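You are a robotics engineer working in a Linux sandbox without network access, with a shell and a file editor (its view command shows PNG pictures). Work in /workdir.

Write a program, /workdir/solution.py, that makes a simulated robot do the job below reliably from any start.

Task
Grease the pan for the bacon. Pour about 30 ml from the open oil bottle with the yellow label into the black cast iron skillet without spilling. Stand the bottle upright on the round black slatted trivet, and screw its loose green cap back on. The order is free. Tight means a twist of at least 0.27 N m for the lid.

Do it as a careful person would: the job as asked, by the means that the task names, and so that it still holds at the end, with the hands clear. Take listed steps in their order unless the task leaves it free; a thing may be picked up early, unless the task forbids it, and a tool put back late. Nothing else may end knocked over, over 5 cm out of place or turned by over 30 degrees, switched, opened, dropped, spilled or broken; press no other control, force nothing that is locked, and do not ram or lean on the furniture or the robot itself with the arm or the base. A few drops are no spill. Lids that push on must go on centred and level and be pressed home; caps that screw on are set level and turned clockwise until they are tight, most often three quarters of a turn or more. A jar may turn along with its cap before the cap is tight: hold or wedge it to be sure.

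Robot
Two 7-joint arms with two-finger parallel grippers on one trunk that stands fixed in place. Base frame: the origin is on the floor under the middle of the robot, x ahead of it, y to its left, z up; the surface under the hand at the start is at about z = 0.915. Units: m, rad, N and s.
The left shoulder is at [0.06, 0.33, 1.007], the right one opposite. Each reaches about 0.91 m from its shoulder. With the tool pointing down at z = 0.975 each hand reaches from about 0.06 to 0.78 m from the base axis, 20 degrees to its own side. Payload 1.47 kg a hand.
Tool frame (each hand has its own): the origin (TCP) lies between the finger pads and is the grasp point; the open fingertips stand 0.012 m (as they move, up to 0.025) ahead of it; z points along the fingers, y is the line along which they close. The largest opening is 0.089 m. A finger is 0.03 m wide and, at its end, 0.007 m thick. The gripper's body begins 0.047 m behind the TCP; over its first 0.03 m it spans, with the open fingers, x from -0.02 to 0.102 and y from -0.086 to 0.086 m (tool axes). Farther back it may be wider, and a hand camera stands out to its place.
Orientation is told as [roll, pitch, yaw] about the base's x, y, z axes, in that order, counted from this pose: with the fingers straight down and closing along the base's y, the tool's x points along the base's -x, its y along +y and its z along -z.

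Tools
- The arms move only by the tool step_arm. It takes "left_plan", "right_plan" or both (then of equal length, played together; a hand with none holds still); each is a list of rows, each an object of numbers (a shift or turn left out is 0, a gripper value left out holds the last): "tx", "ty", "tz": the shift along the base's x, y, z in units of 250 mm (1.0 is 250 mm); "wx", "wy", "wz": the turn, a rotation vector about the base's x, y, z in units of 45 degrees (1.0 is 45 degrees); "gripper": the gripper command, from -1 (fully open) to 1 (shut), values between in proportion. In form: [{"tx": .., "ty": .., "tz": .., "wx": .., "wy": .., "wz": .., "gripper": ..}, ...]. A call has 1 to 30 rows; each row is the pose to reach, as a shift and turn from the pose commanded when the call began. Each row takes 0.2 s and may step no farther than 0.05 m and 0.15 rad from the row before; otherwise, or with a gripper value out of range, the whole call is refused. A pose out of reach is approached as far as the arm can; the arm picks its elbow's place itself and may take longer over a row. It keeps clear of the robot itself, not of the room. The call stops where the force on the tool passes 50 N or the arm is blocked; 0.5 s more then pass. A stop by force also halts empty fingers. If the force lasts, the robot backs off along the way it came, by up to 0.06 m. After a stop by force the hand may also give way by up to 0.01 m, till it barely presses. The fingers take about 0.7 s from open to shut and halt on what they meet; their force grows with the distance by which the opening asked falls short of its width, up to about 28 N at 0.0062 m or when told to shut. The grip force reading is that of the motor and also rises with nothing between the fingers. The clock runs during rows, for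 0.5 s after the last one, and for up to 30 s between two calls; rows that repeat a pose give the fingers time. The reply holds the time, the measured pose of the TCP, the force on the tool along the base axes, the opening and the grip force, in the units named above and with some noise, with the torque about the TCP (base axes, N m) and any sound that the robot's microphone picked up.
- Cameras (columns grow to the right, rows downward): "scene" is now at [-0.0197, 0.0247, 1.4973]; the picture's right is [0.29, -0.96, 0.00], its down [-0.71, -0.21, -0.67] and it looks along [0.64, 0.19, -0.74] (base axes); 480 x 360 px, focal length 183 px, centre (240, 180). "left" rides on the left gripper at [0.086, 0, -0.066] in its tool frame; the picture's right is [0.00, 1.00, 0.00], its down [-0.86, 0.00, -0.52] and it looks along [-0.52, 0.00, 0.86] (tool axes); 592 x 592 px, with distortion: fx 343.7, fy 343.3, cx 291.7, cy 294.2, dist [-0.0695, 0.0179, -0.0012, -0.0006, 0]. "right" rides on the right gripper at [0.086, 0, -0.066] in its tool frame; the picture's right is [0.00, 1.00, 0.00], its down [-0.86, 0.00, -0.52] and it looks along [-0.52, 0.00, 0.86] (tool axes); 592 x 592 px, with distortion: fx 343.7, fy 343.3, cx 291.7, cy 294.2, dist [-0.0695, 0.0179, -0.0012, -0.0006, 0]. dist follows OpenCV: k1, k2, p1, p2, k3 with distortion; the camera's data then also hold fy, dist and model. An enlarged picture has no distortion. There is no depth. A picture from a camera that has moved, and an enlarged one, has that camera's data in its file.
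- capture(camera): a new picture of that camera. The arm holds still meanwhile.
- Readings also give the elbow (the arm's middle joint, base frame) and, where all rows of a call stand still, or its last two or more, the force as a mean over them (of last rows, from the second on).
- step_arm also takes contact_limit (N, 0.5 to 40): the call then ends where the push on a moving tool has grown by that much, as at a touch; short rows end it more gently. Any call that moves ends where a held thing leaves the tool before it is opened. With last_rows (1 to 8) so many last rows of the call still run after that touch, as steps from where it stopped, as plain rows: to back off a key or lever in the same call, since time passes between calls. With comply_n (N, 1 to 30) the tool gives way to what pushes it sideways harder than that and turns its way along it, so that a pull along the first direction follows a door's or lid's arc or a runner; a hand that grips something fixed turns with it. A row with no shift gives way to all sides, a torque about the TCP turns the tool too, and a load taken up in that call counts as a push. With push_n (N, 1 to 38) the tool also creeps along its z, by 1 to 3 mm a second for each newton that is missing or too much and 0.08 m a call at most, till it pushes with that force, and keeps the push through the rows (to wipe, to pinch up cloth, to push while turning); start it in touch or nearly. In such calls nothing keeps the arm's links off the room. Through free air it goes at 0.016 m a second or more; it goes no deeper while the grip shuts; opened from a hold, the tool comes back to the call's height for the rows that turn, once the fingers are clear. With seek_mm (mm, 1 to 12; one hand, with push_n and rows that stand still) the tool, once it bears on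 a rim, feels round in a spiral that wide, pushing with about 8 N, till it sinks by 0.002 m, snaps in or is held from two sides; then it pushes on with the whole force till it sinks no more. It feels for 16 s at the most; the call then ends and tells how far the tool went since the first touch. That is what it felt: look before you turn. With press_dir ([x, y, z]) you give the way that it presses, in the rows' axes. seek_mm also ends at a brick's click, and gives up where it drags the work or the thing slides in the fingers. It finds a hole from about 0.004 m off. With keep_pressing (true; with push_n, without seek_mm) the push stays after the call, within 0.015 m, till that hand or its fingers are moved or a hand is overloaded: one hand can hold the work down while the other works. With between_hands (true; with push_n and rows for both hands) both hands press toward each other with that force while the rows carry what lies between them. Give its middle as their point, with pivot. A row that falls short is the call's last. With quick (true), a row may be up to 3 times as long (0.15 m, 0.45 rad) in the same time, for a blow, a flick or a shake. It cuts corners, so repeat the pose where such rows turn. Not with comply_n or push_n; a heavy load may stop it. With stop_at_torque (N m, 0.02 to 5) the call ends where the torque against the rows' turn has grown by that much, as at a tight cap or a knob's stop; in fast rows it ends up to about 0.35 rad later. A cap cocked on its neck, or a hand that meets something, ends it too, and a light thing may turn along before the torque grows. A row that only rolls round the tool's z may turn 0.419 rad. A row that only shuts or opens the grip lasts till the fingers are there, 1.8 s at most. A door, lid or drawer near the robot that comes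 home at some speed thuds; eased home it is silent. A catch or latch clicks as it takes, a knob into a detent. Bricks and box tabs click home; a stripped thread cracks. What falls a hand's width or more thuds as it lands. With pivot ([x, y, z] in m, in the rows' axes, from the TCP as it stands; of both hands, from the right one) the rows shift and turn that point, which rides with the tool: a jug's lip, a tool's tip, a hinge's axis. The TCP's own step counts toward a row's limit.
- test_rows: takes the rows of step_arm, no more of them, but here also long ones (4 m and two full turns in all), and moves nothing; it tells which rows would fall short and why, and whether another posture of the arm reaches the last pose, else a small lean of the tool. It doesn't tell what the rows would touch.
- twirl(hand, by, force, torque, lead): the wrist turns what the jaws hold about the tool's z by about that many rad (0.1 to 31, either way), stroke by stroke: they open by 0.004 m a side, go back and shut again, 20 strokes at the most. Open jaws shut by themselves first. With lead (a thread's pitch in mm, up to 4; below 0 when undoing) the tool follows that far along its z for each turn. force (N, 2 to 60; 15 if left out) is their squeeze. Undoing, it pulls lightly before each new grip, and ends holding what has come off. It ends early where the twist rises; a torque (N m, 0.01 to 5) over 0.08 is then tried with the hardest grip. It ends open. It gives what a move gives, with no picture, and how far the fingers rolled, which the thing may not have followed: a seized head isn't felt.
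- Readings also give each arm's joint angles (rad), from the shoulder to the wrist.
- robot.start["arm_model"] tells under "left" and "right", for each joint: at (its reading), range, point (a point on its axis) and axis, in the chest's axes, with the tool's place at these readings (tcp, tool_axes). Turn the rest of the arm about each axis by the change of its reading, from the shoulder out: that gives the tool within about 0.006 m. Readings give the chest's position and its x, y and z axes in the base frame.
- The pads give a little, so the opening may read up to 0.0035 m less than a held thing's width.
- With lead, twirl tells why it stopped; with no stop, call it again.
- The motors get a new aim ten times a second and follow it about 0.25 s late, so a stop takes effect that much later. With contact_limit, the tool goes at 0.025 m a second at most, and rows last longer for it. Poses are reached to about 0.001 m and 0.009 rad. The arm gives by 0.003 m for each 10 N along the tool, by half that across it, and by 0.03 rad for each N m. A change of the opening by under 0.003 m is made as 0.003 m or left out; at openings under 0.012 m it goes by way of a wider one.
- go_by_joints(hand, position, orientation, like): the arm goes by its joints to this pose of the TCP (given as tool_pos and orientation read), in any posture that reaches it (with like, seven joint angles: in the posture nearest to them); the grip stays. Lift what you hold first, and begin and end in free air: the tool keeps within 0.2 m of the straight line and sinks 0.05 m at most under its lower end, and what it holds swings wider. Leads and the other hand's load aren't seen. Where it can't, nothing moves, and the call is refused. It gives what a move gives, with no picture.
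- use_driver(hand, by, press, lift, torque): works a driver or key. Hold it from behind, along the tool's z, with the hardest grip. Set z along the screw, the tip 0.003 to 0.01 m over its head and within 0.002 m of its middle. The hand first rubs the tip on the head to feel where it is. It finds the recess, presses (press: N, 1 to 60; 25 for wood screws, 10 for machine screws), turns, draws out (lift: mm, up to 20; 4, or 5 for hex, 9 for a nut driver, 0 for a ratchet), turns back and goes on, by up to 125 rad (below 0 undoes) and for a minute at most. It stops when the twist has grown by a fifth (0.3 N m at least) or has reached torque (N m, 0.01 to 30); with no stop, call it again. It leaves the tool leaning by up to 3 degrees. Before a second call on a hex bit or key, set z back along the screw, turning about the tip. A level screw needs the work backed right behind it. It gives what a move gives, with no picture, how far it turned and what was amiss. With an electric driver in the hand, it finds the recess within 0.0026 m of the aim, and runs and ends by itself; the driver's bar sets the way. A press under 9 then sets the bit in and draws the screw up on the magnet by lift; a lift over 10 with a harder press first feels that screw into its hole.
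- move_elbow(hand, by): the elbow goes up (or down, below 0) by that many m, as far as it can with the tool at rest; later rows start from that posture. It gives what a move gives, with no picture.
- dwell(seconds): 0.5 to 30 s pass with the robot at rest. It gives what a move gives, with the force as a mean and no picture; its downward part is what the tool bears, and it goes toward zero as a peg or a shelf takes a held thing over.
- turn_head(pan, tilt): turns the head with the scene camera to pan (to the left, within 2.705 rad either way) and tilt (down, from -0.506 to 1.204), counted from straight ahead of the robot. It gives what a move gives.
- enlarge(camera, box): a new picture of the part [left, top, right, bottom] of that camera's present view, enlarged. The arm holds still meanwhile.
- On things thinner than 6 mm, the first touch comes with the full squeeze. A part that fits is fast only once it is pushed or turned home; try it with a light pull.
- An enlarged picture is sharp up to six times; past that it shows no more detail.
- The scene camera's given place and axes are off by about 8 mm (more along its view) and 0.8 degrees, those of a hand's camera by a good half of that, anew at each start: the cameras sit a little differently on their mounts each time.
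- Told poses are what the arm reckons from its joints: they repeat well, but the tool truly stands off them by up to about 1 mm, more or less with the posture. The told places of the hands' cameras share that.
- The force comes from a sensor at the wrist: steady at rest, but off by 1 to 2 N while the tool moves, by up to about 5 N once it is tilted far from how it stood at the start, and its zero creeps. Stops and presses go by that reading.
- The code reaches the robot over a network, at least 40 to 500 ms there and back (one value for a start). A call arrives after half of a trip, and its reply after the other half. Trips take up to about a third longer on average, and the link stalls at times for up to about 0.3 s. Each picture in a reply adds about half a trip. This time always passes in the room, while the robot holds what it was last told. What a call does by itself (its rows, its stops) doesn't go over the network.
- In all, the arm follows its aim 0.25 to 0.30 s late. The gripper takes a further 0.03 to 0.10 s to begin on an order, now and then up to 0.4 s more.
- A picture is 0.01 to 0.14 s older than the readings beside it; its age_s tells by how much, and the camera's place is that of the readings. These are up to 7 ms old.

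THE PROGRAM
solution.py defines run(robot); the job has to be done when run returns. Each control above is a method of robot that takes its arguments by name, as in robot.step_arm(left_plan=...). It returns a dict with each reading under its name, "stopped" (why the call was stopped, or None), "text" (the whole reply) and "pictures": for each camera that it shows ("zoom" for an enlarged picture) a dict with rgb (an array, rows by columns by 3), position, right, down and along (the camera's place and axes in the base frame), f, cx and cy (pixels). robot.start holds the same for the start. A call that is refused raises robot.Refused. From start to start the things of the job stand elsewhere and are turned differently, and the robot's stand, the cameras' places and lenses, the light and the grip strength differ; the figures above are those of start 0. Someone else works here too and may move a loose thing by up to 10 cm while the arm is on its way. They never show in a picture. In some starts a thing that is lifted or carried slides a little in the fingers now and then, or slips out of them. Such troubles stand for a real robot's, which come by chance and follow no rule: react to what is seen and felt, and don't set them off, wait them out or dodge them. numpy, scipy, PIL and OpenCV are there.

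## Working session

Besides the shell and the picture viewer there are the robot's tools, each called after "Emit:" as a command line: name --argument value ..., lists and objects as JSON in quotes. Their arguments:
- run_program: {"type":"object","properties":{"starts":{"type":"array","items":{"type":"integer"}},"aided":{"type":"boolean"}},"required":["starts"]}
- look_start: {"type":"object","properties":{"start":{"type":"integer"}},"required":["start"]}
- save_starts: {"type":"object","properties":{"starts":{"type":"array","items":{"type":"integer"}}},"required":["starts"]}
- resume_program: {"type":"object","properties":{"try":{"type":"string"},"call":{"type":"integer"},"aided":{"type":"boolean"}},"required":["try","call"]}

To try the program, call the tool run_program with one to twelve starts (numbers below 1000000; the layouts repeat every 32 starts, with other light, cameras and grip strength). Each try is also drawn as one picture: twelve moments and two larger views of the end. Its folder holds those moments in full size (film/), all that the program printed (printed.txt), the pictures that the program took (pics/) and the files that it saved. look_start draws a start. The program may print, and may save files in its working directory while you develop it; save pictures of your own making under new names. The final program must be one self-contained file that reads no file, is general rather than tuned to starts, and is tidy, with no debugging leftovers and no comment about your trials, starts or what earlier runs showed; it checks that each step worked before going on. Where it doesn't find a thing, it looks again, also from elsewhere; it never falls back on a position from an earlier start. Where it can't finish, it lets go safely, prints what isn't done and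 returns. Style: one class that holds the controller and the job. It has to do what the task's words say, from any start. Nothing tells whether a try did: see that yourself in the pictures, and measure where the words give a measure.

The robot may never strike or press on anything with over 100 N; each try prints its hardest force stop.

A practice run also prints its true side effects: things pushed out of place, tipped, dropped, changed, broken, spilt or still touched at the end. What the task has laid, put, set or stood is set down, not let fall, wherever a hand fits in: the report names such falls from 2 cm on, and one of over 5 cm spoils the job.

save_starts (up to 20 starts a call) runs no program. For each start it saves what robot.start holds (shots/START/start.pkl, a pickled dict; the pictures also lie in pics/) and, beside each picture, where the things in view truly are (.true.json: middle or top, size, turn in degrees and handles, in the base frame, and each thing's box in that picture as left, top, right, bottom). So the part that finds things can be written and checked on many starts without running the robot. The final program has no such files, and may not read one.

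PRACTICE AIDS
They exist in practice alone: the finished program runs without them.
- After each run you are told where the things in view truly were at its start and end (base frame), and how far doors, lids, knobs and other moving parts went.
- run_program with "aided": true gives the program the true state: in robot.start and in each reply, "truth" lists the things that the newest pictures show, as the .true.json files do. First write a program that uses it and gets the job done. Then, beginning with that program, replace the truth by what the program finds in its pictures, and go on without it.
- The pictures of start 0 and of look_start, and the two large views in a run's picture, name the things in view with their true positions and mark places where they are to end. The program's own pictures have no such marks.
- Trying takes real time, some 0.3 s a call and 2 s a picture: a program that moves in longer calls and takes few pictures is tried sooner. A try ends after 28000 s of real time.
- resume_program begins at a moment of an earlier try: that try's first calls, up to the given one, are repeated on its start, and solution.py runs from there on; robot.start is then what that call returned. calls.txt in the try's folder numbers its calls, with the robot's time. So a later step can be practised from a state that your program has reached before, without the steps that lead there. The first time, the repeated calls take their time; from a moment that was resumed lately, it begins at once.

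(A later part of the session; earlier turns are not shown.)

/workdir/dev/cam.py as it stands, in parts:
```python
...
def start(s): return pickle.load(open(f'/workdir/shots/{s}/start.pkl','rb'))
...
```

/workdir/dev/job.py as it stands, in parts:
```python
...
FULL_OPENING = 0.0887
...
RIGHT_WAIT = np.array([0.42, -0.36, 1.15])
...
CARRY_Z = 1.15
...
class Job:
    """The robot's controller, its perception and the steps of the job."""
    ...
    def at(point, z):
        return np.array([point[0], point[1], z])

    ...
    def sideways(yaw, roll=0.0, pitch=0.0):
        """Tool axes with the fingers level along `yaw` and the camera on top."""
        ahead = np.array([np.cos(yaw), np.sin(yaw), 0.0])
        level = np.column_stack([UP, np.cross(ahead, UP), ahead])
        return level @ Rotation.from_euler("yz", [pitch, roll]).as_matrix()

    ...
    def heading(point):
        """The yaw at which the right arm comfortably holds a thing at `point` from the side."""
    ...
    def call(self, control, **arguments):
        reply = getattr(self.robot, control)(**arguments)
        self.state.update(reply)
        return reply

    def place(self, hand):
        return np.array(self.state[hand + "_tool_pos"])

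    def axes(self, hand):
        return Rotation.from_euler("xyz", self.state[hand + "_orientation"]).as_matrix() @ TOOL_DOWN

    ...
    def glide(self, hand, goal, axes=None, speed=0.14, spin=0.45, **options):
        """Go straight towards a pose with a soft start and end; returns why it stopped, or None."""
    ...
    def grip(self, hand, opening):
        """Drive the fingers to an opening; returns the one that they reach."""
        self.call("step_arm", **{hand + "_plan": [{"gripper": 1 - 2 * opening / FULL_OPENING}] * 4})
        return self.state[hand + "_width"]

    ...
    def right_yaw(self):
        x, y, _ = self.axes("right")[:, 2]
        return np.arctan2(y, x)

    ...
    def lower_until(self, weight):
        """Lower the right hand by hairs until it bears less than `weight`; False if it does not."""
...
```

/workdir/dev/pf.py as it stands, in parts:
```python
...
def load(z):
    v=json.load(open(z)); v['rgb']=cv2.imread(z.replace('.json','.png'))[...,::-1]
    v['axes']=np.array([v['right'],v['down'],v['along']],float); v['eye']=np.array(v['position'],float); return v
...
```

Emit:
run_program --starts '[18,116,22411,30]' --aided true

```text
start 18: the program ran to its end; ended at 599 s after 309 calls; force stops 0; side effects: oil broken; picture: runs/040_start18/film.png
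truly, at the start (base frame, m): sunflower oil bottle middle [0.475, 0.059, 1.051], turned -134.0 degrees; cast iron skillet middle [0.822, -0.05, 0.954], turned 39.0 degrees; trivet top [0.37, -0.232, 0.933], turned -114.0 degrees; trivet middle [0.37, -0.232, 0.924], turned -114.0 degrees; lid middle [0.36, -0.03, 0.924], turned -90.0 degrees; pepper mill middle [0.4, 0.4, 1.005], turned -90.0 degrees
truly, at the end (base frame, m): sunflower oil bottle middle [0.371, -0.229, 1.069], turned -100.0 degrees; cast iron skillet middle [0.822, -0.05, 0.954], turned 39.0 degrees; lid middle [0.371, -0.229, 1.201], turned -134.0 degrees; pepper mill middle [0.4, 0.4, 1.005], turned -90.0 degrees; trivet middle [0.37, -0.232, 0.924], turned -114.0 degrees
truly, parts that move: disposer button slides from 0 (shut) to 6 (open) mm: -0 at the start, -0 to -0 on the way, -0 at the end; soap pump slides from 0 (shut) to 14 (open) mm: -0 at the start, -0 to -0 on the way, -0 at the end
Trouble: forced: cap too high
About 31 ml of oil are in the skillet.
All done.

start 116: the program ran to its end; ended at 923 s after 801 calls; force stops 0; side effects: oil tipped; spilled 296 ml or g; something was spilt; picture: runs/040_start116/film.png
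truly, at the start (base frame, m): sunflower oil bottle middle [0.405, 0.332, 1.051], turned -30.0 degrees; cast iron skillet middle [0.819, -0.094, 0.954], turned 7.0 degrees; trivet top [0.429, -0.273, 0.933], turned -130.0 degrees; trivet middle [0.429, -0.273, 0.924], turned -130.0 degrees; soap pump middle [0.584, -0.562, 1.053], slid to -0.0 (shut 0.0, open 0.014); soap spout collar middle [0.584, -0.546, 1.031], turned to 0.0 degrees (shut 0.0, open 60.0); disposer button middle [0.578, -0.442, 0.933], slid to -0.0 (shut 0.0, open 0.006); lid middle [0.36, 0.02, 0.924], turned -90.0 degrees
truly, at the end (base frame, m): sunflower oil bottle middle [0.365, 0.022, 0.955], turned -135.0 degrees; cast iron skillet middle [0.819, -0.094, 0.954], turned 7.0 degrees; pepper mill middle [0.4, 0.45, 1.005], turned -90.0 degrees
truly, parts that move: soap pump slides from 0 (shut) to 14 (open) mm: -0 at the start, -0 to -0 on the way, -0 at the end; soap spout collar turns from 0 (shut) to 60 (open) degrees: 0 at the start, 0 to 0 on the way, 0 at the end; disposer button slides from 0 (shut) to 6 (open) mm: -0 at the start, -0 to -0 on the way, -0 at the end
Trouble: forced: cap too high
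Trouble: the right hand did not get to [ 0.36 -0.02  1.24]: stopped in row 9 (right hand): the held thing left the tool; the commanded pose is now the measured one
Trouble: no standing oil bottle was found
Trouble: no standing oil bottle was found
Trouble: no standing oil bottle was found
Trouble: no standing oil bottle was found
Trouble: no standing oil bottle was found
Trouble: no standing oil bottle was found
Trouble: no standing oil bottle was found
Trouble: no standing oil bottle was found
Trouble: no standing oil bottle was found
Trouble: no standing oil bottle was found
Trouble: no standing oil bottle was found
About 32 ml of oil are in the skillet.
Not done: screw the cap on, stand the bottle on the trivet.

start 22411: the program ran to its end; ended at 495 s after 322 calls; force stops 0; side effects: none; picture: runs/040_start22411/film.png
truly, at the start (base frame, m): sunflower oil bottle middle [0.436, 0.17, 1.051], turned -54.0 degrees; cast iron skillet middle [0.822, 0.05, 0.954], turned 39.0 degrees; trivet top [0.335, -0.084, 0.933], turned 97.0 degrees; trivet middle [0.335, -0.084, 0.924], turned 97.0 degrees; lid middle [0.36, 0.07, 0.924], turned -90.0 degrees
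truly, at the end (base frame, m): sunflower oil bottle middle [0.329, -0.075, 1.069], turned -35.0 degrees; cast iron skillet middle [0.822, 0.05, 0.954], turned 39.0 degrees; lid middle [0.329, -0.075, 1.201], turned -115.0 degrees; pepper mill middle [0.4, 0.5, 1.005], turned -90.0 degrees; soap pump middle [0.584, -0.512, 1.053], slid to -0.0 (shut 0.0, open 0.014); disposer button middle [0.578, -0.392, 0.933], slid to -0.0 (shut 0.0, open 0.006); trivet middle [0.335, -0.084, 0.924], turned 97.0 degrees
truly, parts that move: soap pump slides from 0 (shut) to 14 (open) mm: -0 at the start, -0 to -0 on the way, -0 at the end; soap spout collar turns from 0 (shut) to 60 (open) degrees: 0 at the start, 0 to 0 on the way, 0 at the end; disposer button slides from 0 (shut) to 6 (open) mm: -0 at the start, -0 to -0 on the way, -0 at the end
Trouble: forced: cap too high
About 30 ml of oil are in the skillet.
All done.

start 30: the program ran to its end; ended at 602 s after 321 calls; force stops 0; side effects: none; picture: runs/040_start30/film.png
truly, at the start (base frame, m): sunflower oil bottle middle [0.427, 0.16, 1.051], turned 177.0 degrees; cast iron skillet middle [0.955, -0.213, 0.954], turned -6.0 degrees; trivet top [0.54, -0.236, 0.933], turned -162.0 degrees; lid middle [0.51, -0.08, 0.924], turned -90.0 degrees
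truly, at the end (base frame, m): sunflower oil bottle middle [0.548, -0.234, 1.069], turned 147.0 degrees; cast iron skillet middle [0.955, -0.213, 0.954], turned -6.0 degrees; trivet top [0.54, -0.236, 0.933], turned -162.0 degrees; lid middle [0.548, -0.234, 1.201], turned -161.0 degrees; trivet middle [0.54, -0.236, 0.924], turned -162.0 degrees; pepper mill middle [0.55, 0.35, 1.005], turned -90.0 degrees
truly, parts that move: disposer button slides from 0 (shut) to 6 (open) mm: -0 at the start, -0 to -0 on the way, -0 at the end; soap pump slides from 0 (shut) to 14 (open) mm: -0 at the start, -0 to -0 on the way, -0 at the end; soap spout collar turns from 0 (shut) to 60 (open) degrees: 0 at the start, 0 to 0 on the way, 0 at the end
Trouble: forced: cap too high
Trouble: the left hand did not get to [0.46 0.32 1.25]: stopped in row 1 (left hand): the held thing left the tool; the commanded pose is now the measured one
About 29 ml of oil are in the skillet.
All done.
```

```bash
cd /workdir; cp dev/job.py solution.py; grep -n "crack" runs/040_start*/trace.txt | cut -c1-300; n=$(grep -n "crack" runs/040_start18/trace.txt | head -1 | cut -d: -f1); sed -n "$((n-45)),$((n+14))p" runs/040_start18/trace.txt | cut -c1-260
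```

```text
runs/040_start18/trace.txt:314: 406.0    CALL 217 step_arm [0.4204, -0.3603, 1.1499] [0.2803, 0.4194, 1.3405] ['heard: crack']
 346.0     fit_ring (<view 61>,[0.3809, 0.2418, 1.1695],(0.05,0.05,0),<arr>) -> [0.3794, 0.241, 1.1695]
 355.6      search calibrate_hand_camera [0.0053, 0.001, -0.0008] 112.08 
 355.6       search fit_ring [0.3796, 0.2419, 1.1695] 0.63 
 355.6     fit_ring (<view 61>,[0.3794, 0.241, 1.1695],(0.015,0.015,0),<arr>) -> [0.3796, 0.2419, 1.1695]
 359.3     face ([0.3809, 0.2418, 1.1695]) -> None
 359.3       search fit_ring [0.3808, 0.2418, 1.1695] 0.93 
 359.3     fit_ring (<view 63>,[0.3809, 0.2418, 1.1695],(0.04,0.04,0),<arr>) -> [0.3808, 0.2418, 1.1695]
 359.3     calibrate_head (<view 63>,[0.3808, 0.2418, 1.1695],[0.3796, 0.2419, 1.1695]) -> None
 363.8     face ([0.3796, 0.2419, 1.1695]) -> None
 363.8       search fit_ring [0.3799, 0.2419, 1.1695] 0.91 
 363.8     fit_ring (<view 64>,[0.3796, 0.2419, 1.1695],(0.04,0.04,0),<arr>) -> [0.3799, 0.2419, 1.1695]
 363.8    reach_bottle () -> True
 365.8     weight () -> -0.25
 367.8     grip (right,0) -> 0.0673
 367.8    shut_on_bottle () -> True
 372.5     face ([0.3796, 0.2418, 1.2848]) -> None
 372.5     TRUE bottle [0.379, 0.241, 1.153] -95.0 3 in hand [0.0031, -0.0007, 0.0013]
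 372.5       search fit_ring [0.3796, 0.2354, 1.2717] 0.77 
 372.5     fit_ring (<view 66>,[0.3796, 0.2418, 1.2848],(0,0.04,0.04),<arr>) -> [0.3796, 0.2354, 1.2717]
 372.5    check_hold () -> True
 378.9     CALL 201 step_arm [0.3792, 0.2402, 1.0493] [0.2802, 0.4196, 1.3404] ["stopped in row 12 (right hand): the force on the tool changed by as much as was asked; the commanded pose now lies on the row's line, as far along as the tool got"]
 380.2      weight () -> 4.77
 383.0      weight () -> 1.29
 383.0     lower_until (2) -> True
 384.6      face ([0.3794, 0.2356, 1.1559]) -> None
 384.6      TRUE bottle [0.379, 0.241, 1.053] -95.0 3 in hand [0.0035, -0.0004, 0.001]
 384.6        search fit_ring [0.3794, 0.2355, 1.1719] 0.83 
 384.6      fit_ring (<view 68>,[0.3794, 0.2356, 1.1559],(0,0.04,0.04),<arr>) -> [0.3794, 0.2355, 1.1719]
 384.6     check_hold () -> True
 384.6    set_down (0.915) -> None
 388.0     grip (right,0.0887) -> 0.0887
 388.0     face ([0.3795, 0.24, 1.1695]) -> None
 388.0     TRUE bottle [0.379, 0.248, 1.051] -95.0 0 in hand [0.0016, -0.0004, 0.008]
 388.0       search fit_ring [0.3798, 0.2499, 1.1695] 0.93 
 388.0     fit_ring (<view 69>,[0.3795, 0.24, 1.1695],(0.04,0.04,0),<arr>) -> [0.3798, 0.2499, 1.1695]
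 391.8      weight () -> -0.15
 394.1      grip (right,0) -> 0.0661
 394.1     shut_on_bottle () -> True
 394.1    grip_anew () -> True
 398.7     face ([0.3792, 0.2495, 1.284]) -> None
 398.7     TRUE bottle [0.379, 0.249, 1.181] -95.0 0 in hand [0.0318, -0.0004, 0.0016]
 398.7       search fit_ring [0.3792, 0.2513, 1.3004] 0.80 
 398.7     fit_ring (<view 71>,[0.3792, 0.2495, 1.284],(0,0.04,0.04),<arr>) -> [0.3792, 0.2513, 1.3004]
 398.7    check_hold () -> True
 398.7   take_bottle () -> None
 406.0    CALL 217 step_arm [0.4204, -0.3603, 1.1499] [0.2803, 0.4194, 1.3405] ['heard: crack']
 408.3     face ([0.4224, -0.3571, 1.2858]) -> None
 408.3     TRUE bottle [0.421, -0.359, 1.175] -127.0 1 in hand [0.0251, 0.0001, 0.0012]
 408.3       search fit_ring [0.4212, -0.359, 1.2929] 0.91 
 408.3     fit_ring (<view 73>,[0.4224, -0.3571, 1.2858],(0,0.04,0.04),<arr>) -> [0.4212, -0.359, 1.2929]
 408.3    check_hold () -> True
 408.3   carry ([0.42, -0.36, 1.15]) -> None
 411.3      search fit_cap [0.4121, 0.1033, 0.924] 0.93 
 411.3    fit_loose_cap (<view 74>,(0.44,0.1),(0.3,0.6,0)) -> [0.4121, 0.1033, 0.924]
 411.3   find_cap () -> [0.4121, 0.1033, 0.924]
 411.3   find_free_spot (<generator object Job.views at 0x7f6ed301a260>) -> [0.41, 0.1, 0.915]
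 411.3    rest_left () -> None
 411.3       search fit_cap [0.4124, 0.1033, 0.924] 0.94 
 411.3     fit_loose_cap (<view 76>,(0.44,0.1),(0.3,0.6,0)) -> [0.4124, 0.1033, 0.924]
 411.3    find_cap () -> [0.4124, 0.1033, 0.924]
```

```bash
cd /workdir; grep -n -E "TRUE bottle|CALL|carry|take_bottle|set_down|grip_anew|persist|let_go|return_|pour " runs/040_start116/trace.txt | cut -c1-230 | head -90
```

```text
3:   9.3   TRUE bottle [0.405, 0.332, 1.051] -30.0 0 
41:  50.2     TRUE bottle [0.404, 0.336, 1.18] -28.0 0 in hand [0.0309, -0.0, 0.0036]
45:  50.2   take_bottle () -> None
48:  59.7     TRUE bottle [0.622, -0.048, 1.178] -55.0 0 in hand [0.028, -0.0001, 0.002]
52:  59.7   carry ([0.6213, -0.0496, 1.11],1.187) -> None
58:  77.0     TRUE bottle [0.639, -0.059, 1.116] -91.0 75 in hand [0.0289, 0.0013, 0.0027]
70:  85.3    TRUE bottle [0.639, -0.059, 1.116] -91.0 76 in hand [0.0284, 0.0009, 0.0028]
76:  90.3    TRUE bottle [0.639, -0.059, 1.115] -92.0 77 in hand [0.0286, 0.0012, 0.0025]
82:  95.6    TRUE bottle [0.639, -0.059, 1.115] -94.0 78 in hand [0.0288, 0.001, 0.0019]
88: 100.7    TRUE bottle [0.64, -0.059, 1.115] -95.0 79 in hand [0.0295, 0.0007, 0.0023]
94: 105.9    TRUE bottle [0.639, -0.059, 1.114] -97.0 80 in hand [0.0287, 0.001, 0.0022]
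110: 124.2    TRUE bottle [0.64, -0.059, 1.113] -98.0 81 in hand [0.0292, 0.0008, 0.003]
128: 151.0  pour () -> True
129: 151.0 persist (f) -> True
131: 157.4     TRUE bottle [0.422, -0.358, 1.182] -69.0 0 in hand [0.0278, 0.0003, 0.0026]
135: 157.4   carry ([0.42, -0.36, 1.15]) -> None
165: 202.2     TRUE bottle [0.411, 0.102, 1.179] -50.0 0 in hand [0.0255, 0.0003, 0.0026]
170: 202.2   carry ([0.41, 0.1, 0.915]) -> None
171: 208.6    CALL 112 step_arm [0.4105, 0.0992, 1.0258] [0.3905, 0.2699, 1.2494] ["stopped in row 12 (right hand): the force on the tool changed by as much as was asked; the commanded pose now lies on the row's line, as far along
175: 212.6   set_down (0.915) -> None
178: 216.8    TRUE bottle [0.411, 0.101, 1.051] -50.0 0 in hand [0.0252, 0.0003, 0.0019]
184: 222.4   grip_anew () -> True
190: 234.8    TRUE bottle [0.411, 0.103, 1.052] -51.0 0 in hand [0.0336, 0.0, 0.0035]
211: 258.5       TRUE bottle [0.424, -0.355, 1.088] -77.0 6 in hand [-0.0617, 0.0003, 0.0062]
218: 258.5     carry ([0.42, -0.36, 1.15]) -> None
221: 271.2      CALL 149 step_arm [0.4204, -0.3601, 1.1497] [0.4108, 0.0998, 0.942] ["stopped in row 6 (left hand): the force on the tool changed by as much as was asked; the commanded pose now lies on the row's line, as far along
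226: 275.2   return_cap () -> None
234: 291.2       TRUE bottle [0.423, -0.354, 1.182] -77.0 6 in hand [-0.0613, -0.0001, 0.0063]
238: 291.2     carry ([0.42, -0.36, 1.15]) -> None
241: 297.1     CALL 165 step_arm [0.379, -0.1469, 1.2433] [0.2799, 0.42, 1.34] ['heard: thud', 'stopped in row 9 (right hand): the held thing left the tool; the commanded pose is now the measured one']
245: 302.4   return_cap () -> None
252: 309.0   return_bottle () -> None
254: 309.0  let_go () -> None
256: 309.0      TRUE bottle [0.365, 0.022, 0.955] -136.0 90 
316: 363.2   return_cap () -> None
320: 363.2   return_bottle () -> None
322: 363.2  let_go () -> None
382: 420.2   return_cap () -> None
386: 420.2   return_bottle () -> None
388: 420.2  let_go () -> None
448: 476.2   return_cap () -> None
452: 476.2   return_bottle () -> None
454: 476.2  let_go () -> None
514: 528.0   return_cap () -> None
518: 528.0   return_bottle () -> None
520: 528.0  let_go () -> None
580: 583.8   return_cap () -> None
584: 583.8   return_bottle () -> None
586: 583.8  let_go () -> None
589: 585.5   return_cap () -> None
593: 585.5   return_bottle () -> None
595: 585.5  let_go () -> None
596: 585.5 persist (<locals>) -> False
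656: 641.2   return_cap () -> None
660: 641.2   return_bottle () -> None
662: 641.2  let_go () -> None
722: 697.1   return_cap () -> None
726: 697.1   return_bottle () -> None
728: 697.1  let_go () -> None
788: 752.4   return_cap () -> None
792: 752.4   return_bottle () -> None
794: 752.4  let_go () -> None
854: 810.5   return_cap () -> None
858: 810.5   return_bottle () -> None
860: 810.5  let_go () -> None
920: 867.8   return_cap () -> None
924: 867.8   return_bottle () -> None
926: 867.8  let_go () -> None
986: 921.0   return_cap () -> None
990: 921.0   return_bottle () -> None
992: 921.0  let_go () -> None
995: 922.7   return_cap () -> None
999: 922.7   return_bottle () -> None
1001: 922.7  let_go () -> None
1002: 922.7 persist (<locals>) -> False
```

```bash
cd /workdir; python - <<'EOF'
import pickle, glob, numpy as np
for d in sorted(glob.glob('runs/0[23][0-9]_start*') + glob.glob('runs/040_start*')):
    fs = sorted(glob.glob(d + '/v[0-9]*.pkl'))
    if not fs or int(d[5:8]) < 27: continue
    W = []; F = []; L = []
    for f in fs:
        st = pickle.load(open(f, 'rb'))['st']
        if 0.06 < st['right_width'] < 0.085: W.append(st['right_width']); F.append(st['right_gripper_force'])
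        if 0.03 < st['left_width'] < 0.04: L.append(st['left_gripper_force'])
    if W:
        seq = [W[0]] + [w for a, w in zip(W, W[1:]) if abs(a - w) > 0.0003]
        print(d[5:], 'F %.1f (%.1f..%.1f)' % (np.median(F), min(F), max(F)), 'L %.1f' % (np.median(L) if L else 0), [round(w * 1000, 1) for w in seq])
EOF
```

```text
028_start1 F 22.6 (21.8..23.4) L 25.7 [77.7, 77.1, 77.7, 77.1, 77.7, 77.1, 77.7, 77.1, 76.5, 75.9]
028_start14 F 20.8 (19.4..21.5) L 23.0 [77.2, 77.6, 77.2]
028_start16 F 23.7 (23.0..26.3) L 27.8 [75.1, 74.4, 74.0]
028_start2 F 26.0 (23.3..26.8) L 28.0 [75.6, 74.8, 73.9, 70.3, 69.9, 70.3]
028_start3 F 24.2 (23.3..25.0) L 27.7 [73.6, 71.8, 71.0, 69.2]
028_start30 F 23.5 (22.9..25.8) L 27.9 [68.3, 67.3]
029_start11 F 23.2 (22.7..25.0) L 27.9 [73.1, 73.6, 73.1, 73.6, 73.1]
029_start12 F 21.6 (19.8..23.4) L 23.9 [76.4, 76.8, 75.3, 74.9, 75.3, 74.5, 72.9, 72.5, 70.6, 69.8]
029_start13 F 23.3 (20.1..25.1) L 24.8 [74.5, 74.8, 74.5, 73.9, 72.5, 71.3]
029_start15 F 20.1 (17.6..21.5) L 21.8 [77.3, 76.8, 76.3]
029_start17 F 24.4 (23.3..25.8) L 27.8 [71.1, 71.7, 71.1, 70.7]
029_start18 F 24.3 (22.8..25.7) L 27.9 [74.8, 72.8, 70.8, 70.5, 67.3, 66.7]
032_start110 F 21.9 (21.2..23.3) L 23.9 [76.3, 76.0, 76.3, 76.0, 76.3]
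032_start22411 F 23.2 (21.8..24.8) L 26.7 [74.4, 75.1, 73.6, 73.2]
032_start35216 F 22.8 (21.9..24.1) L 27.1 [76.7, 77.2, 76.7]
033_start103 F 20.7 (18.8..22.1) L 22.9 [79.2, 79.6, 79.2, 78.8, 77.6]
033_start116 F 25.4 (22.8..27.0) L 27.7 [78.5, 78.0, 78.5, 78.0, 77.2, 76.0, 76.5]
033_start16009 F 24.7 (23.8..26.5) L 27.8 [76.9, 77.2, 76.9, 76.3, 76.0, 75.6, 76.0]
033_start22411 F 22.8 (21.7..24.9) L 26.2 [75.6, 75.1, 75.6, 75.1, 74.4]
033_start3202 F 20.6 (18.2..22.2) L 22.6 [78.4, 78.8, 77.7, 77.3, 74.0, 71.8]
033_start35216 F 22.9 (22.2..24.3) L 26.9 [77.2, 76.7, 77.2, 76.7, 77.2, 76.7]
037_start12 F 22.2 (21.1..23.7) L 23.7 [69.8, 70.6, 69.8, 69.4]
037_start15 F 20.4 (17.5..21.5) L 21.9 [76.8, 77.3, 76.8, 77.3, 76.3]
037_start18 F 25.6 (22.7..26.9) L 27.9 [75.1, 73.9, 73.1, 71.3, 68.7, 67.3, 66.7, 65.5]
037_start704031 F 24.8 (24.0..25.9) L 27.7 [71.6, 72.0, 71.6, 71.2, 70.8, 71.2]
040_start116 F 26.0 (23.1..26.8) L 27.8 [78.5, 77.5, 76.5]
040_start18 F 25.3 (22.8..26.2) L 28.0 [73.1, 73.7, 73.1, 72.5, 71.9, 71.6, 67.3, 66.4]
040_start22411 F 24.2 (22.0..26.0) L 26.9 [75.6, 74.4, 73.2, 73.6, 73.2, 72.7, 73.2, 72.5, 72.0]
040_start30 F 24.6 (22.4..26.1) L 27.8 [69.6, 70.0, 68.0, 67.7, 67.3, 66.7, 66.3]
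```

```bash
cd /workdir; sed -n 196,216p runs/040_start116/trace.txt | cut -c1-200; sed -n 128,150p runs/040_start116/calls.txt | tr '\n' ';'; cat shots/18/*scene*.true.json 2>/dev/null | head -40
```

```text
 239.9    TRUE lid [0.411, 0.102, 1.228] 180.0 1 in hand [-0.0007, -0.0003, 0.0183]
 239.9      search fit_cap [0.4103, 0.1018, 1.2263] 0.76 
 239.9    see_cap_in_hand (<view 45>) -> True
 239.9      search fit_ring [0.411, 0.1023, 1.1695] 0.75 
 239.9    fit_ring (<view 45>,[0.4098, 0.1021, 1.1695],(0.022,0.022,0),<arr>) -> [0.411, 0.1023, 1.1695]
 239.9   locate_neck () -> [0.4105, 0.1016]
 241.9   stand_upright () -> None
 248.0     change_posture (left,[0.28, 0.42, 1.34],<arr>,(0,-0.4,0,1.4,0,2,-2)) -> None
 248.0    rest_left () -> None
 248.0      face ([0.4106, 0.1006, 1.1526]) -> None
 248.0      TRUE lid [0.28, 0.421, 1.321] -151.0 0 in hand [-0.0001, 0.0003, 0.019]
 248.0        search fit_ring [0.4113, 0.1047, 1.1717] 0.86 
 248.0      fit_ring (<view 46>,[0.4106, 0.1006, 1.1526],(0,0.04,0.04),<arr>) -> [0.4113, 0.1047, 1.1717]
 248.0     check_hold () -> True
 258.5       face ([0.4238, -0.355, 1.2882]) -> None
 258.5       TRUE bottle [0.424, -0.355, 1.088] -77.0 6 in hand [-0.0617, 0.0003, 0.0062]
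 258.5         search fit_ring [0.4421, -0.3257, 1.3295] 0.00 LOW
 258.5       fit_ring (<view 48>,[0.4238, -0.355, 1.2882],(0,0.04,0.04),<arr>) -> None
 258.5       face ([0.4238, -0.355, 1.2882]) -> None
 258.5         search fit_ring [0.4184, -0.3636, 1.2076] 0.92 
 258.5       fit_ring (<view 49>,[0.4238, -0.355, 1.2882],(0,0.09,0.09),<arr>) -> [0.4184, -0.3636, 1.2076]
128 230.3 s step_arm;129 231.7 s dwell;130 234.8 s step_arm;131 235.1 s capture;132 239.9 s step_arm;133 240.2 s capture;134 241.9 s step_arm;135 243.2 s step_arm;136 246.3 s step_arm;137 248.0 s go_by_joints;138 248.3 s enlarge;139 251.7 s step_arm;140 256.6 s step_arm;141 258.5 s turn_head;142 259.0 s capture;143 259.5 s enlarge;144 260.1 s enlarge;145 262.2 s turn_head;146 262.5 s capture;147 266.6 s step_arm;148 269.0 s step_arm;149 271.2 s step_arm;150 273.4 s step_arm;
```

```bash
cd /workdir; sed -n 208,220p runs/040_start18/calls.txt | tr '\n' ';'; python - <<'EOF'
import pickle
for n in range(69, 76):
    st = pickle.load(open('/workdir/runs/040_start18/v%03d.pkl' % n, 'rb'))['st']
    print(n, st['time_s'], st['right_width'], st['right_gripper_force'], st['right_wrist_force'], st['right_ft_torque'], st['right_orientation'])
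EOF
cat > dev/exp_tail.py <<'EOF'


class _P:
    def __init__(s, r):
        s.r = r; s.Refused = r.Refused; s.start = dict(r.start)
        s.start['pictures'] = {c: r.capture(camera=c)['pictures'][c] for c in ('scene', 'left', 'right')}
        s.cracked = False
    def __getattr__(s, name):
        def f(**k):
            o = getattr(s.r, name)(**k)
            if 'heard' in o['text']:
                print('HEARD', name, o['time_s'], [l for l in o['text'].split('\n') if 'heard' in l])
                s.cracked |= 'crack' in o['text']
            return o
        return f
def _st(j, tag):
    s = j.state; print(tag, s['time_s'], 'w', s['right_width'], 'F', s['right_gripper_force'], s['right_wrist_force'], s['right_ft_torque'])
EOF
cat dev/job.py dev/exp_tail.py > solution.py; cat >> solution.py <<'EOF'
def run(robot):
    warnings.simplefilter('ignore')
    j = Job(_P(robot)); j.call('dwell', seconds=0.5); _st(j, 'start')
    a, A = j.place('right'), j.axes('right')
    for i in range(12):
        j.glide('right', RIGHT_WAIT, j.sideways(j.heading(RIGHT_WAIT)), speed=0.12); _st(j, 'out %d' % i)
        if j.robot.cracked or j.state['right_width'] < 0.06: break
        j.glide('right', a, A, speed=0.12); _st(j, 'back %d' % i)
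        if j.robot.cracked or j.state['right_width'] < 0.06: break
EOF
```

```text
208 388.0 s step_arm;209 388.5 s enlarge;210 390.4 s step_arm;211 391.8 s dwell;212 394.1 s step_arm;213 397.2 s step_arm;214 398.7 s turn_head;215 399.1 s capture;216 399.6 s enlarge;217 406.0 s step_arm;218 408.3 s turn_head;219 408.7 s capture;220 409.3 s enlarge;69 388.0 0.0887 0.1 [-1.2, 1.4, -0.7] [0.03, 0.05, -0.18] [-0.149, 1.571, -1.712]
70 398.7 0.0661 26.2 [-0.7, 1.4, -8.3] [0.01, 0.03, -0.12] [-3.018, 1.571, 1.7]
71 398.7 0.0661 26.2 [-0.7, 1.4, -8.3] [0.01, 0.03, -0.12] [-3.018, 1.571, 1.7]
72 408.3 0.0661 25.6 [-0.6, 0.8, -8.2] [0.01, 0.01, -0.15] [-2.327, 1.571, 1.829]
73 408.3 0.0661 25.6 [-0.6, 0.8, -8.2] [0.01, 0.01, -0.15] [-2.327, 1.571, 1.829]
74 411.3 0.0661 25.4 [-0.8, 0.8, -8.3] [0.03, 0.0, -0.17] [-2.323, 1.571, 1.835]
75 411.3 0.0661 25.4 [-0.8, 0.8, -8.3] [0.03, 0.0, -0.17] [-2.323, 1.571, 1.835]
```

Emit:
resume_program --try "040_start18" --call 216 --aided true

```text
start 18: the program ran to its end; ended at 409 s after 5 calls; force stops 0; side effects: oil broken; oil is still touched; picture: runs/041_start18/film.png
truly, at the start (base frame, m): sunflower oil bottle middle [0.475, 0.059, 1.051], turned -134.0 degrees; cast iron skillet middle [0.822, -0.05, 0.954], turned 39.0 degrees; trivet top [0.37, -0.232, 0.933], turned -114.0 degrees; trivet middle [0.37, -0.232, 0.924], turned -114.0 degrees; lid middle [0.36, -0.03, 0.924], turned -90.0 degrees; pepper mill middle [0.4, 0.4, 1.005], turned -90.0 degrees
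truly, at the end (base frame, m): sunflower oil bottle middle [0.421, -0.359, 1.176], turned -127.0 degrees; cast iron skillet middle [0.822, -0.05, 0.954], turned 39.0 degrees; trivet middle [0.37, -0.232, 0.924], turned -114.0 degrees; pepper mill middle [0.4, 0.4, 1.005], turned -90.0 degrees
truly, parts that move: disposer button slides from 0 (shut) to 6 (open) mm: -0 at the start, -0 to -0 on the way, -0 at the end; soap spout collar turns from 0 (shut) to 60 (open) degrees: 0 at the start, 0 to 0 on the way, 0 at the end; soap pump slides from 0 (shut) to 14 (open) mm: -0 at the start, -0 to -0 on the way, -0 at the end
start 403.0 w 0.0661 F 25.9 [-0.8, 1.3, -8.0] [-0.02, 0.03, -0.13]
HEARD step_arm 409.1 ['heard: crack']
out 0 409.1 w 0.0661 F 25.2 [-1.0, 1.0, -8.0] [-0.01, 0.02, -0.22]
```

```bash
cd /workdir; ls runs | tail -3; tail -n 12 solution.py; cat runs/041_start18/printed.txt; cat runs/041_start18/calls.txt | tail -6
```

```text
040_start22411
040_start30
041_start18
        return f
def _st(j, tag):
    s = j.state; print(tag, s['time_s'], 'w', s['right_width'], 'F', s['right_gripper_force'], s['right_wrist_force'], s['right_ft_torque'])
def run(robot):
    warnings.simplefilter('ignore')
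    j = Job(_P(robot)); j.call('dwell', seconds=0.5); _st(j, 'start')
    a, A = j.place('right'), j.axes('right')
    for i in range(12):
        j.glide('right', RIGHT_WAIT, j.sideways(j.heading(RIGHT_WAIT)), speed=0.12); _st(j, 'out %d' % i)
        if j.robot.cracked or j.state['right_width'] < 0.06: break
        j.glide('right', a, A, speed=0.12); _st(j, 'back %d' % i)
        if j.robot.cracked or j.state['right_width'] < 0.06: break
start 403.0 w 0.0661 F 25.9 [-0.8, 1.3, -8.0] [-0.02, 0.03, -0.13]
HEARD step_arm 409.1 ['heard: crack']
out 0 409.1 w 0.0661 F 25.2 [-1.0, 1.0, -8.0] [-0.01, 0.02, -0.22]
216 399.6 s enlarge
217 400.3 s capture
218 400.8 s capture
219 401.4 s capture
220 403.0 s dwell
221 409.1 s step_arm
```

```bash
cd /workdir; cat dev/job.py dev/exp_tail.py > solution.py; cat >> solution.py <<'EOF'
def run(robot):
    warnings.simplefilter('ignore')
    j = Job(_P(robot)); j.call('dwell', seconds=0.5); _st(j, 'start')
    a, A = j.place('right'), j.axes('right')
    j.grip('right', j.state['right_width'] - 0.0005); _st(j, 'eased')
    for i in range(8):
        j.glide('right', RIGHT_WAIT, j.sideways(j.heading(RIGHT_WAIT)), speed=0.12); _st(j, 'out %d' % i)
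        print([t for t in j.robot.capture(camera='scene')['truth'] if 'bottle' in t['name']][:1])
        if j.robot.cracked or j.state['right_width'] < 0.06: break
        j.glide('right', a, A, speed=0.12); _st(j, 'back %d' % i)
        if j.robot.cracked or j.state['right_width'] < 0.06: break
EOF
```

```text
(no output)
```

Emit:
resume_program --try "040_start18" --call 216 --aided true

```text
start 18: the program ran to its end; ended at 508 s after 29 calls; force stops 0; side effects: oil tipped; pepper mill tipped; spilled 406 ml or g; pepper mill was pushed out of place; something was spilt; picture: runs/042_start18/film.png
truly, at the start (base frame, m): sunflower oil bottle middle [0.475, 0.059, 1.051], turned -134.0 degrees; cast iron skillet middle [0.822, -0.05, 0.954], turned 39.0 degrees; trivet top [0.37, -0.232, 0.933], turned -114.0 degrees; trivet middle [0.37, -0.232, 0.924], turned -114.0 degrees; lid middle [0.36, -0.03, 0.924], turned -90.0 degrees; pepper mill middle [0.4, 0.4, 1.005], turned -90.0 degrees
truly, at the end (base frame, m): sunflower oil bottle middle [0.392, 0.418, 0.954], turned -6.0 degrees; cast iron skillet middle [0.822, -0.05, 0.954], turned 39.0 degrees; lid middle [0.41, 0.1, 0.924], turned -146.0 degrees; pepper mill middle [0.456, 0.618, 0.941], turned 6.0 degrees
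start 402.9 w 0.0661 F 25.2 [-0.9, 1.2, -8.4] [0.03, 0.03, -0.15]
HEARD step_arm 404.6 ['heard: thud']
eased 404.6 w 0.0655 F 0.0 [-0.9, 1.0, -0.5] [0.01, 0.04, -0.14]
out 0 410.8 w 0.0655 F 0.1 [-1.4, 0.8, -0.5] [0.02, 0.0, -0.25]
[{'name': 'sunflower oil bottle', 'centre': [0.392, 0.418, 0.954], 'size': [0.08, 0.08, 0.273], 'yaw': -6.0, 'tilt': 90, 'foot_top_z': [0.912, 0.997]}]
back 0 417.7 w 0.0655 F 0.1 [-0.7, 1.3, -0.4] [-0.01, 0.04, -0.12]
out 1 423.9 w 0.0655 F 0.1 [-0.8, 0.7, -0.8] [0.05, -0.02, -0.18]
[{'name': 'sunflower oil bottle', 'centre': [0.392, 0.418, 0.954], 'size': [0.08, 0.08, 0.273], 'yaw': -6.0, 'tilt': 90, 'foot_top_z': [0.912, 0.997]}]
back 1 430.6 w 0.0655 F 0.1 [-0.9, 1.3, -0.5] [0.0, 0.05, -0.13]
out 2 436.7 w 0.0655 F 0.0 [-0.7, 0.9, -0.5] [0.02, -0.01, -0.17]
[{'name': 'sunflower oil bottle', 'centre': [0.392, 0.418, 0.954], 'size': [0.08, 0.08, 0.273], 'yaw': -6.0, 'tilt': 90, 'foot_top_z': [0.912, 0.997]}]
back 2 443.4 w 0.0655 F 0.0 [-0.9, 1.2, -0.9] [0.05, 0.05, -0.15]
out 3 449.5 w 0.0655 F 0.1 [-1.0, 0.7, -0.8] [0.05, -0.02, -0.2]
[{'name': 'sunflower oil bottle', 'centre': [0.392, 0.418, 0.954], 'size': [0.08, 0.08, 0.273], 'yaw': -6.0, 'tilt': 90, 'foot_top_z': [0.912, 0.997]}]
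back 3 456.3 w 0.0655 F 0.0 [-1.1, 1.4, -0.5] [0.0, 0.04, -0.18]
out 4 462.4 w 0.0655 F 0.0 [-1.0, 0.9, -0.1] [-0.04, 0.04, -0.22]
[{'name': 'sunflower oil bottle', 'centre': [0.392, 0.418, 0.954], 'size': [0.08, 0.08, 0.273], 'yaw': -6.0, 'tilt': 90, 'foot_top_z': [0.912, 0.997]}]
back 4 469.1 w 0.0655 F 0.0 [-0.9, 1.5, -0.4] [-0.01, 0.05, -0.15]
out 5 475.2 w 0.0655 F 0.2 [-0.9, 0.8, -0.3] [-0.01, 0.02, -0.2]
[{'name': 'sunflower oil bottle', 'centre': [0.392, 0.418, 0.954], 'size': [0.08, 0.08, 0.273], 'yaw': -6.0, 'tilt': 90, 'foot_top_z': [0.912, 0.997]}]
back 5 482.0 w 0.0655 F 0.0 [-0.5, 1.5, -0.2] [-0.04, 0.04, -0.11]
out 6 488.1 w 0.0655 F 0.1 [-1.1, 1.2, -0.6] [0.01, 0.0, -0.26]
[{'name': 'sunflower oil bottle', 'centre': [0.392, 0.418, 0.954], 'size': [0.08, 0.08, 0.273], 'yaw': -6.0, 'tilt': 90, 'foot_top_z': [0.912, 0.997]}]
back 6 494.8 w 0.0655 F 0.1 [-0.9, 1.0, -0.6] [0.01, 0.04, -0.16]
out 7 500.9 w 0.0655 F 0.0 [-0.9, 1.4, -0.2] [-0.02, 0.02, -0.25]
[{'name': 'sunflower oil bottle', 'centre': [0.392, 0.418, 0.954], 'size': [0.08, 0.08, 0.273], 'yaw': -6.0, 'tilt': 90, 'foot_top_z': [0.912, 0.997]}]
back 7 507.6 w 0.0655 F 0.0 [-0.7, 1.6, -0.1] [-0.07, 0.04, -0.13]
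```

```bash
cd /workdir; cat dev/job.py dev/exp_tail.py > solution.py; cat >> solution.py <<'EOF'
def run(robot):
    warnings.simplefilter('ignore')
    j = Job(_P(robot)); j.call('dwell', seconds=0.5); _st(j, 'start')
    for asked in (0.0, 0.065, 0.064, 0.063, 0.062, 0.061, 0.06, 0.058, 0.0, 0.0, 0.0, 0.0, 0.0, 0.0):
        j.grip('right', asked); F = [j.state['right_gripper_force']]
        for _ in range(4): F.append(j.call('dwell', seconds=0.5)['right_gripper_force'])
        _st(j, 'asked %.4f F %.1f' % (asked, np.mean(F)))
        j.grip('right', FULL_OPENING)
EOF
```

```text
(no output)
```

Emit:
resume_program --try "040_start18" --call 211 --aided true

```text
start 18: the program ran to its end; ended at 533 s after 88 calls; force stops 0; side effects: oil broken; picture: runs/043_start18/film.png
truly, at the start (base frame, m): sunflower oil bottle middle [0.475, 0.059, 1.051], turned -134.0 degrees; cast iron skillet middle [0.822, -0.05, 0.954], turned 39.0 degrees; trivet top [0.37, -0.232, 0.933], turned -114.0 degrees; trivet middle [0.37, -0.232, 0.924], turned -114.0 degrees; lid middle [0.36, -0.03, 0.924], turned -90.0 degrees; pepper mill middle [0.4, 0.4, 1.005], turned -90.0 degrees
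truly, at the end (base frame, m): sunflower oil bottle middle [0.38, 0.258, 1.051], turned -94.0 degrees; cast iron skillet middle [0.822, -0.05, 0.954], turned 39.0 degrees; trivet top [0.37, -0.232, 0.933], turned -114.0 degrees; pepper mill middle [0.4, 0.4, 1.005], turned -90.0 degrees
truly, parts that move: disposer button slides from 0 (shut) to 6 (open) mm: -0 at the start, -0 to -0 on the way, -0 at the end; soap spout collar turns from 0 (shut) to 60 (open) degrees: 0 at the start, 0 to 0 on the way, 0 at the end; soap pump slides from 0 (shut) to 14 (open) mm: -0 at the start, -0 to -0 on the way, -0 at the end
start 395.3 w 0.0887 F 0.0 [-0.8, 1.3, -0.1] [-0.06, 0.03, -0.13]
asked 0.0000 F 26.3 403.1 w 0.0661 F 26.1 [-1.2, -0.1, 3.1] [0.17, 0.14, -0.13]
asked 0.0650 F 14.2 413.1 w 0.0684 F 14.4 [-0.1, -0.3, 0.2] [0.07, 0.1, -0.15]
asked 0.0640 F 14.9 422.7 w 0.0679 F 14.8 [-1.6, 0.0, -0.2] [0.11, 0.12, -0.14]
asked 0.0630 F 16.6 432.8 w 0.0676 F 16.5 [0.8, 0.4, 0.1] [0.02, 0.02, -0.16]
asked 0.0620 F 18.4 443.1 w 0.0673 F 18.0 [-0.1, -0.1, 2.7] [0.12, 0.14, -0.11]
asked 0.0610 F 24.6 452.6 w 0.0664 F 25.1 [0.4, -0.8, 0.3] [-0.01, 0.02, -0.17]
asked 0.0600 F 25.5 462.2 w 0.0664 F 25.9 [0.7, 1.5, 2.3] [0.28, -0.07, -0.24]
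asked 0.0580 F 23.4 472.1 w 0.0664 F 23.3 [1.0, 2.4, 3.1] [0.01, 0.09, -0.2]
HEARD step_arm 477.2 ['heard: crack']
asked 0.0000 F 25.8 482.8 w 0.0661 F 26.2 [-1.4, 0.7, -0.4] [0.13, 0.22, -0.16]
asked 0.0000 F 25.9 492.7 w 0.0661 F 26.3 [-1.0, 1.1, 2.1] [0.27, -0.01, -0.25]
asked 0.0000 F 24.7 502.3 w 0.0664 F 24.9 [-0.1, -0.2, -0.3] [0.02, 0.12, -0.11]
asked 0.0000 F 26.3 512.0 w 0.0661 F 26.2 [-0.6, 1.1, 1.8] [0.34, 0.05, -0.23]
asked 0.0000 F 26.4 521.4 w 0.0661 F 26.1 [-0.5, -0.3, 1.7] [0.21, 0.1, -0.15]
asked 0.0000 F 26.5 531.0 w 0.0661 F 26.5 [-0.1, 0.4, 0.5] [0.04, 0.11, -0.17]
```

```bash
cd /workdir; grep -n -E "grip \(right,0\)" runs/040_start18/trace.txt runs/040_start30/trace.txt runs/040_start116/trace.txt; awk '$2>36 && $2<52' runs/040_start18/calls.txt | tr '\n' ';'; echo; sed -n 1,400p runs/040_start30/calls.txt | grep dwell | tr '\n' ';'
cat dev/job.py dev/exp_tail.py > solution.py; cat >> solution.py <<'EOF'
def run(robot):
    warnings.simplefilter('ignore')
    j = Job(_P(robot)); j.call('dwell', seconds=0.5); _st(j, 'start')
    a, A = j.place('right'), j.axes('right')
    W = []
    for i in range(25):
        j.grip('right', FULL_OPENING); j.grip('right', 0.0625); W.append((j.state['right_width'], j.state['right_gripper_force']))
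    print(W)
    print(j.lower_until(-10.0), j.place('right') - a); _st(j, 'pressed')
    j.glide('right', j.at(a, CARRY_Z), speed=0.06); b = j.place('right'); _st(j, 'lifted')
    for i in range(5):
        j.glide('right', RIGHT_WAIT, j.sideways(j.heading(RIGHT_WAIT)), speed=0.12); _st(j, 'out %d' % i)
        j.glide('right', b, A, speed=0.12)
        print([t['centre'] for t in j.robot.capture(camera='scene')['truth'] if 'bottle' in t['name']])
        if j.robot.cracked or j.state['right_gripper_force'] < 5: break
EOF
```

```text
runs/040_start18/trace.txt:38:  45.4     grip (right,0) -> 0.0757
runs/040_start18/trace.txt:189: 238.5     grip (right,0) -> 0.0719
runs/040_start18/trace.txt:282: 367.8     grip (right,0) -> 0.0673
runs/040_start18/trace.txt:305: 394.1      grip (right,0) -> 0.0661
runs/040_start18/trace.txt:371: 475.9     grip (right,0) -> 0.0661
runs/040_start30/trace.txt:38:  42.6     grip (right,0) -> 0.0696
runs/040_start30/trace.txt:185: 220.8     grip (right,0) -> 0.0677
runs/040_start30/trace.txt:284: 345.7     grip (right,0) -> 0.0673
runs/040_start30/trace.txt:380: 468.8     grip (right,0) -> 0.0667
runs/040_start116/trace.txt:38:  45.7     grip (right,0) -> 0.0788
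runs/040_start116/trace.txt:182: 222.4     grip (right,0) -> 0.0772
21 37.1 s step_arm;22 37.5 s enlarge;23 41.5 s step_arm;24 42.0 s enlarge;25 43.5 s dwell;26 45.4 s step_arm;27 48.6 s step_arm;28 50.1 s turn_head;29 50.5 s capture;30 51.0 s enlarge;
24 40.7 s dwell;30 49.9 s dwell;44 75.9 s dwell;47 81.0 s dwell;50 86.1 s dwell;53 91.1 s dwell;56 96.0 s dwell;59 101.0 s dwell;62 107.1 s dwell;65 113.3 s dwell;68 119.3 s dwell;71 125.3 s dwell;74 131.4 s dwell;113 207.7 s dwell;115 210.3 s dwell;122 218.7 s dwell;124 222.1 s dwell;126 224.6 s dwell;128 227.3 s dwell;130 229.9 s dwell;169 300.2 s dwell;171 302.8 s dwell;193 343.6 s dwell;259 457.0 s dwell;261 459.6 s dwell;267 466.9 s dwell;269 470.1 s dwell;271 472.7 s dwell;273 475.3 s dwell;311 586.4 s dwell;313 589.0 s dwell;
```

Emit:
resume_program --try "040_start18" --call 211 --aided true

```text
start 18: the program ran to its end; ended at 588 s after 77 calls; force stops 0; side effects: oil is still touched; picture: runs/044_start18/film.png
truly, at the start (base frame, m): sunflower oil bottle middle [0.475, 0.059, 1.051], turned -134.0 degrees; cast iron skillet middle [0.822, -0.05, 0.954], turned 39.0 degrees; trivet top [0.37, -0.232, 0.933], turned -114.0 degrees; trivet middle [0.37, -0.232, 0.924], turned -114.0 degrees; lid middle [0.36, -0.03, 0.924], turned -90.0 degrees; pepper mill middle [0.4, 0.4, 1.005], turned -90.0 degrees
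truly, at the end (base frame, m): sunflower oil bottle middle [0.378, 0.265, 1.137], turned -96.0 degrees; cast iron skillet middle [0.822, -0.05, 0.954], turned 39.0 degrees; trivet top [0.37, -0.232, 0.933], turned -114.0 degrees; pepper mill middle [0.4, 0.4, 1.005], turned -90.0 degrees; lid middle [0.41, 0.1, 0.924], turned -146.0 degrees
start 395.3 w 0.0887 F 0.1 [-0.8, 1.3, -0.1] [-0.06, 0.03, -0.13]
[(0.0676, 17.3), (0.0676, 17.4), (0.0676, 17.9), (0.0676, 17.5), (0.0676, 16.5), (0.0676, 17.2), (0.0676, 17.8), (0.0676, 17.2), (0.0676, 17.5), (0.0676, 17.7), (0.0679, 17.9), (0.0676, 17.9), (0.0679, 17.9), (0.0676, 17.8), (0.0679, 17.6), (0.0676, 18.5), (0.0679, 18.4), (0.0679, 17.5), (0.0679, 17.5), (0.0676, 17.5), (0.0679, 18.1), (0.0679, 17.5), (0.0676, 18.6), (0.0676, 17.8), (0.0679, 18.6)]
True [ 0.0016 -0.0009  0.0005]
pressed 520.3 w 0.0679 F 18.4 [0.5, -4.0, 10.0] [0.06, 0.07, -0.17]
lifted 523.4 w 0.0676 F 18.1 [-1.2, 1.6, -7.9] [-0.16, 0.04, -0.19]
out 0 529.5 w 0.0676 F 17.7 [-1.2, 1.3, -7.8] [-0.13, 0.08, -0.27]
[[0.377, 0.264, 1.175]]
out 1 542.3 w 0.0676 F 17.3 [-0.9, 1.4, -7.6] [-0.14, 0.1, -0.26]
[[0.377, 0.265, 1.171]]
out 2 555.1 w 0.0676 F 17.3 [-1.0, 1.2, -7.8] [-0.13, 0.08, -0.25]
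[[0.377, 0.264, 1.158]]
out 3 568.2 w 0.0676 F 17.8 [-1.0, 1.1, -7.7] [-0.12, 0.1, -0.22]
[[0.377, 0.264, 1.146]]
out 4 581.0 w 0.0676 F 17.5 [-1.2, 1.1, -7.7] [-0.14, 0.1, -0.27]
[[0.378, 0.265, 1.136]]
```

```bash
cd /workdir; cat dev/job.py dev/exp_tail.py > solution.py; cat >> solution.py <<'EOF'
def run(robot):
    warnings.simplefilter('ignore')
    j = Job(_P(robot)); j.call('dwell', seconds=0.5); _st(j, 'start')
    a, yaw = j.place('right'), j.right_yaw()
    for asked in (0.0625, 0.0):
        W = []
        for i in range(45):
            j.grip('right', FULL_OPENING); j.glide('right', a, j.sideways(yaw))
            j.grip('right', asked); W.append('%.1f/%.0f' % (1000 * j.state['right_width'], j.state['right_gripper_force']))
            if j.robot.cracked: break
            j.glide('right', a, j.sideways(yaw + (0.06 if j.state['right_width'] > 0.069 else 0.1)))
        print(asked, ' '.join(W))
        if j.robot.cracked: break
EOF
```

```text
(no output)
```

Emit:
resume_program --try "040_start18" --call 25 --aided true

```text
start 18: the program ran to its end; ended at 702 s after 364 calls; force stops 0; side effects: none; picture: runs/045_start18/film.png
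truly, at the start (base frame, m): sunflower oil bottle middle [0.475, 0.059, 1.051], turned -134.0 degrees; cast iron skillet middle [0.822, -0.05, 0.954], turned 39.0 degrees; trivet top [0.37, -0.232, 0.933], turned -114.0 degrees; trivet middle [0.37, -0.232, 0.924], turned -114.0 degrees; lid middle [0.36, -0.03, 0.924], turned -90.0 degrees; pepper mill middle [0.4, 0.4, 1.005], turned -90.0 degrees
truly, at the end (base frame, m): sunflower oil bottle middle [0.511, 0.114, 1.051], turned -31.0 degrees; cast iron skillet middle [0.822, -0.05, 0.954], turned 39.0 degrees; lid middle [0.36, -0.03, 0.924], turned -90.0 degrees; trivet middle [0.37, -0.232, 0.924], turned -114.0 degrees; pepper mill middle [0.4, 0.4, 1.005], turned -90.0 degrees
start 46.6 w 0.0887 F 0.0 [-1.4, 1.1, -0.2] [-0.03, 0.03, -0.26]
0.0625 72.8/26 71.6/24 71.3/23 67.9/24 68.4/18 67.6/24 68.7/25 69.9/26 70.5/26 70.5/26 70.5/26 71.3/23 69.9/26 69.6/26 68.7/24 67.9/18 63.2/2 63.2/1 63.2/0 63.2/1 63.2/1 62.9/0 62.9/1 62.9/0 62.9/0 62.9/0 62.9/0 62.9/0 63.2/0 62.9/0 62.9/0 62.9/0 62.9/0 62.9/0 62.9/0 62.9/0 62.3/0 62.9/0 62.9/0 62.9/0 62.9/0 62.9/0 62.9/0 62.9/0 62.9/0
0.0 0.0/20 0.0/23 0.0/23 0.0/22 0.0/20 0.0/20 0.0/23 0.0/20 0.0/23 0.0/22 0.0/23 0.0/20 0.0/23 0.0/23 0.0/22 0.0/23 0.0/19 0.0/23 0.0/22 0.0/23 0.0/23 0.0/23 0.0/22 0.0/19 0.0/23 0.0/23 0.0/22 0.0/20 0.0/20 0.0/22 0.0/21 0.0/19 0.0/22 0.0/22 0.0/22 0.0/24 0.0/22 0.0/22 0.0/23 0.0/22 0.0/19 0.0/20 0.0/20 0.0/23 0.0/23
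```

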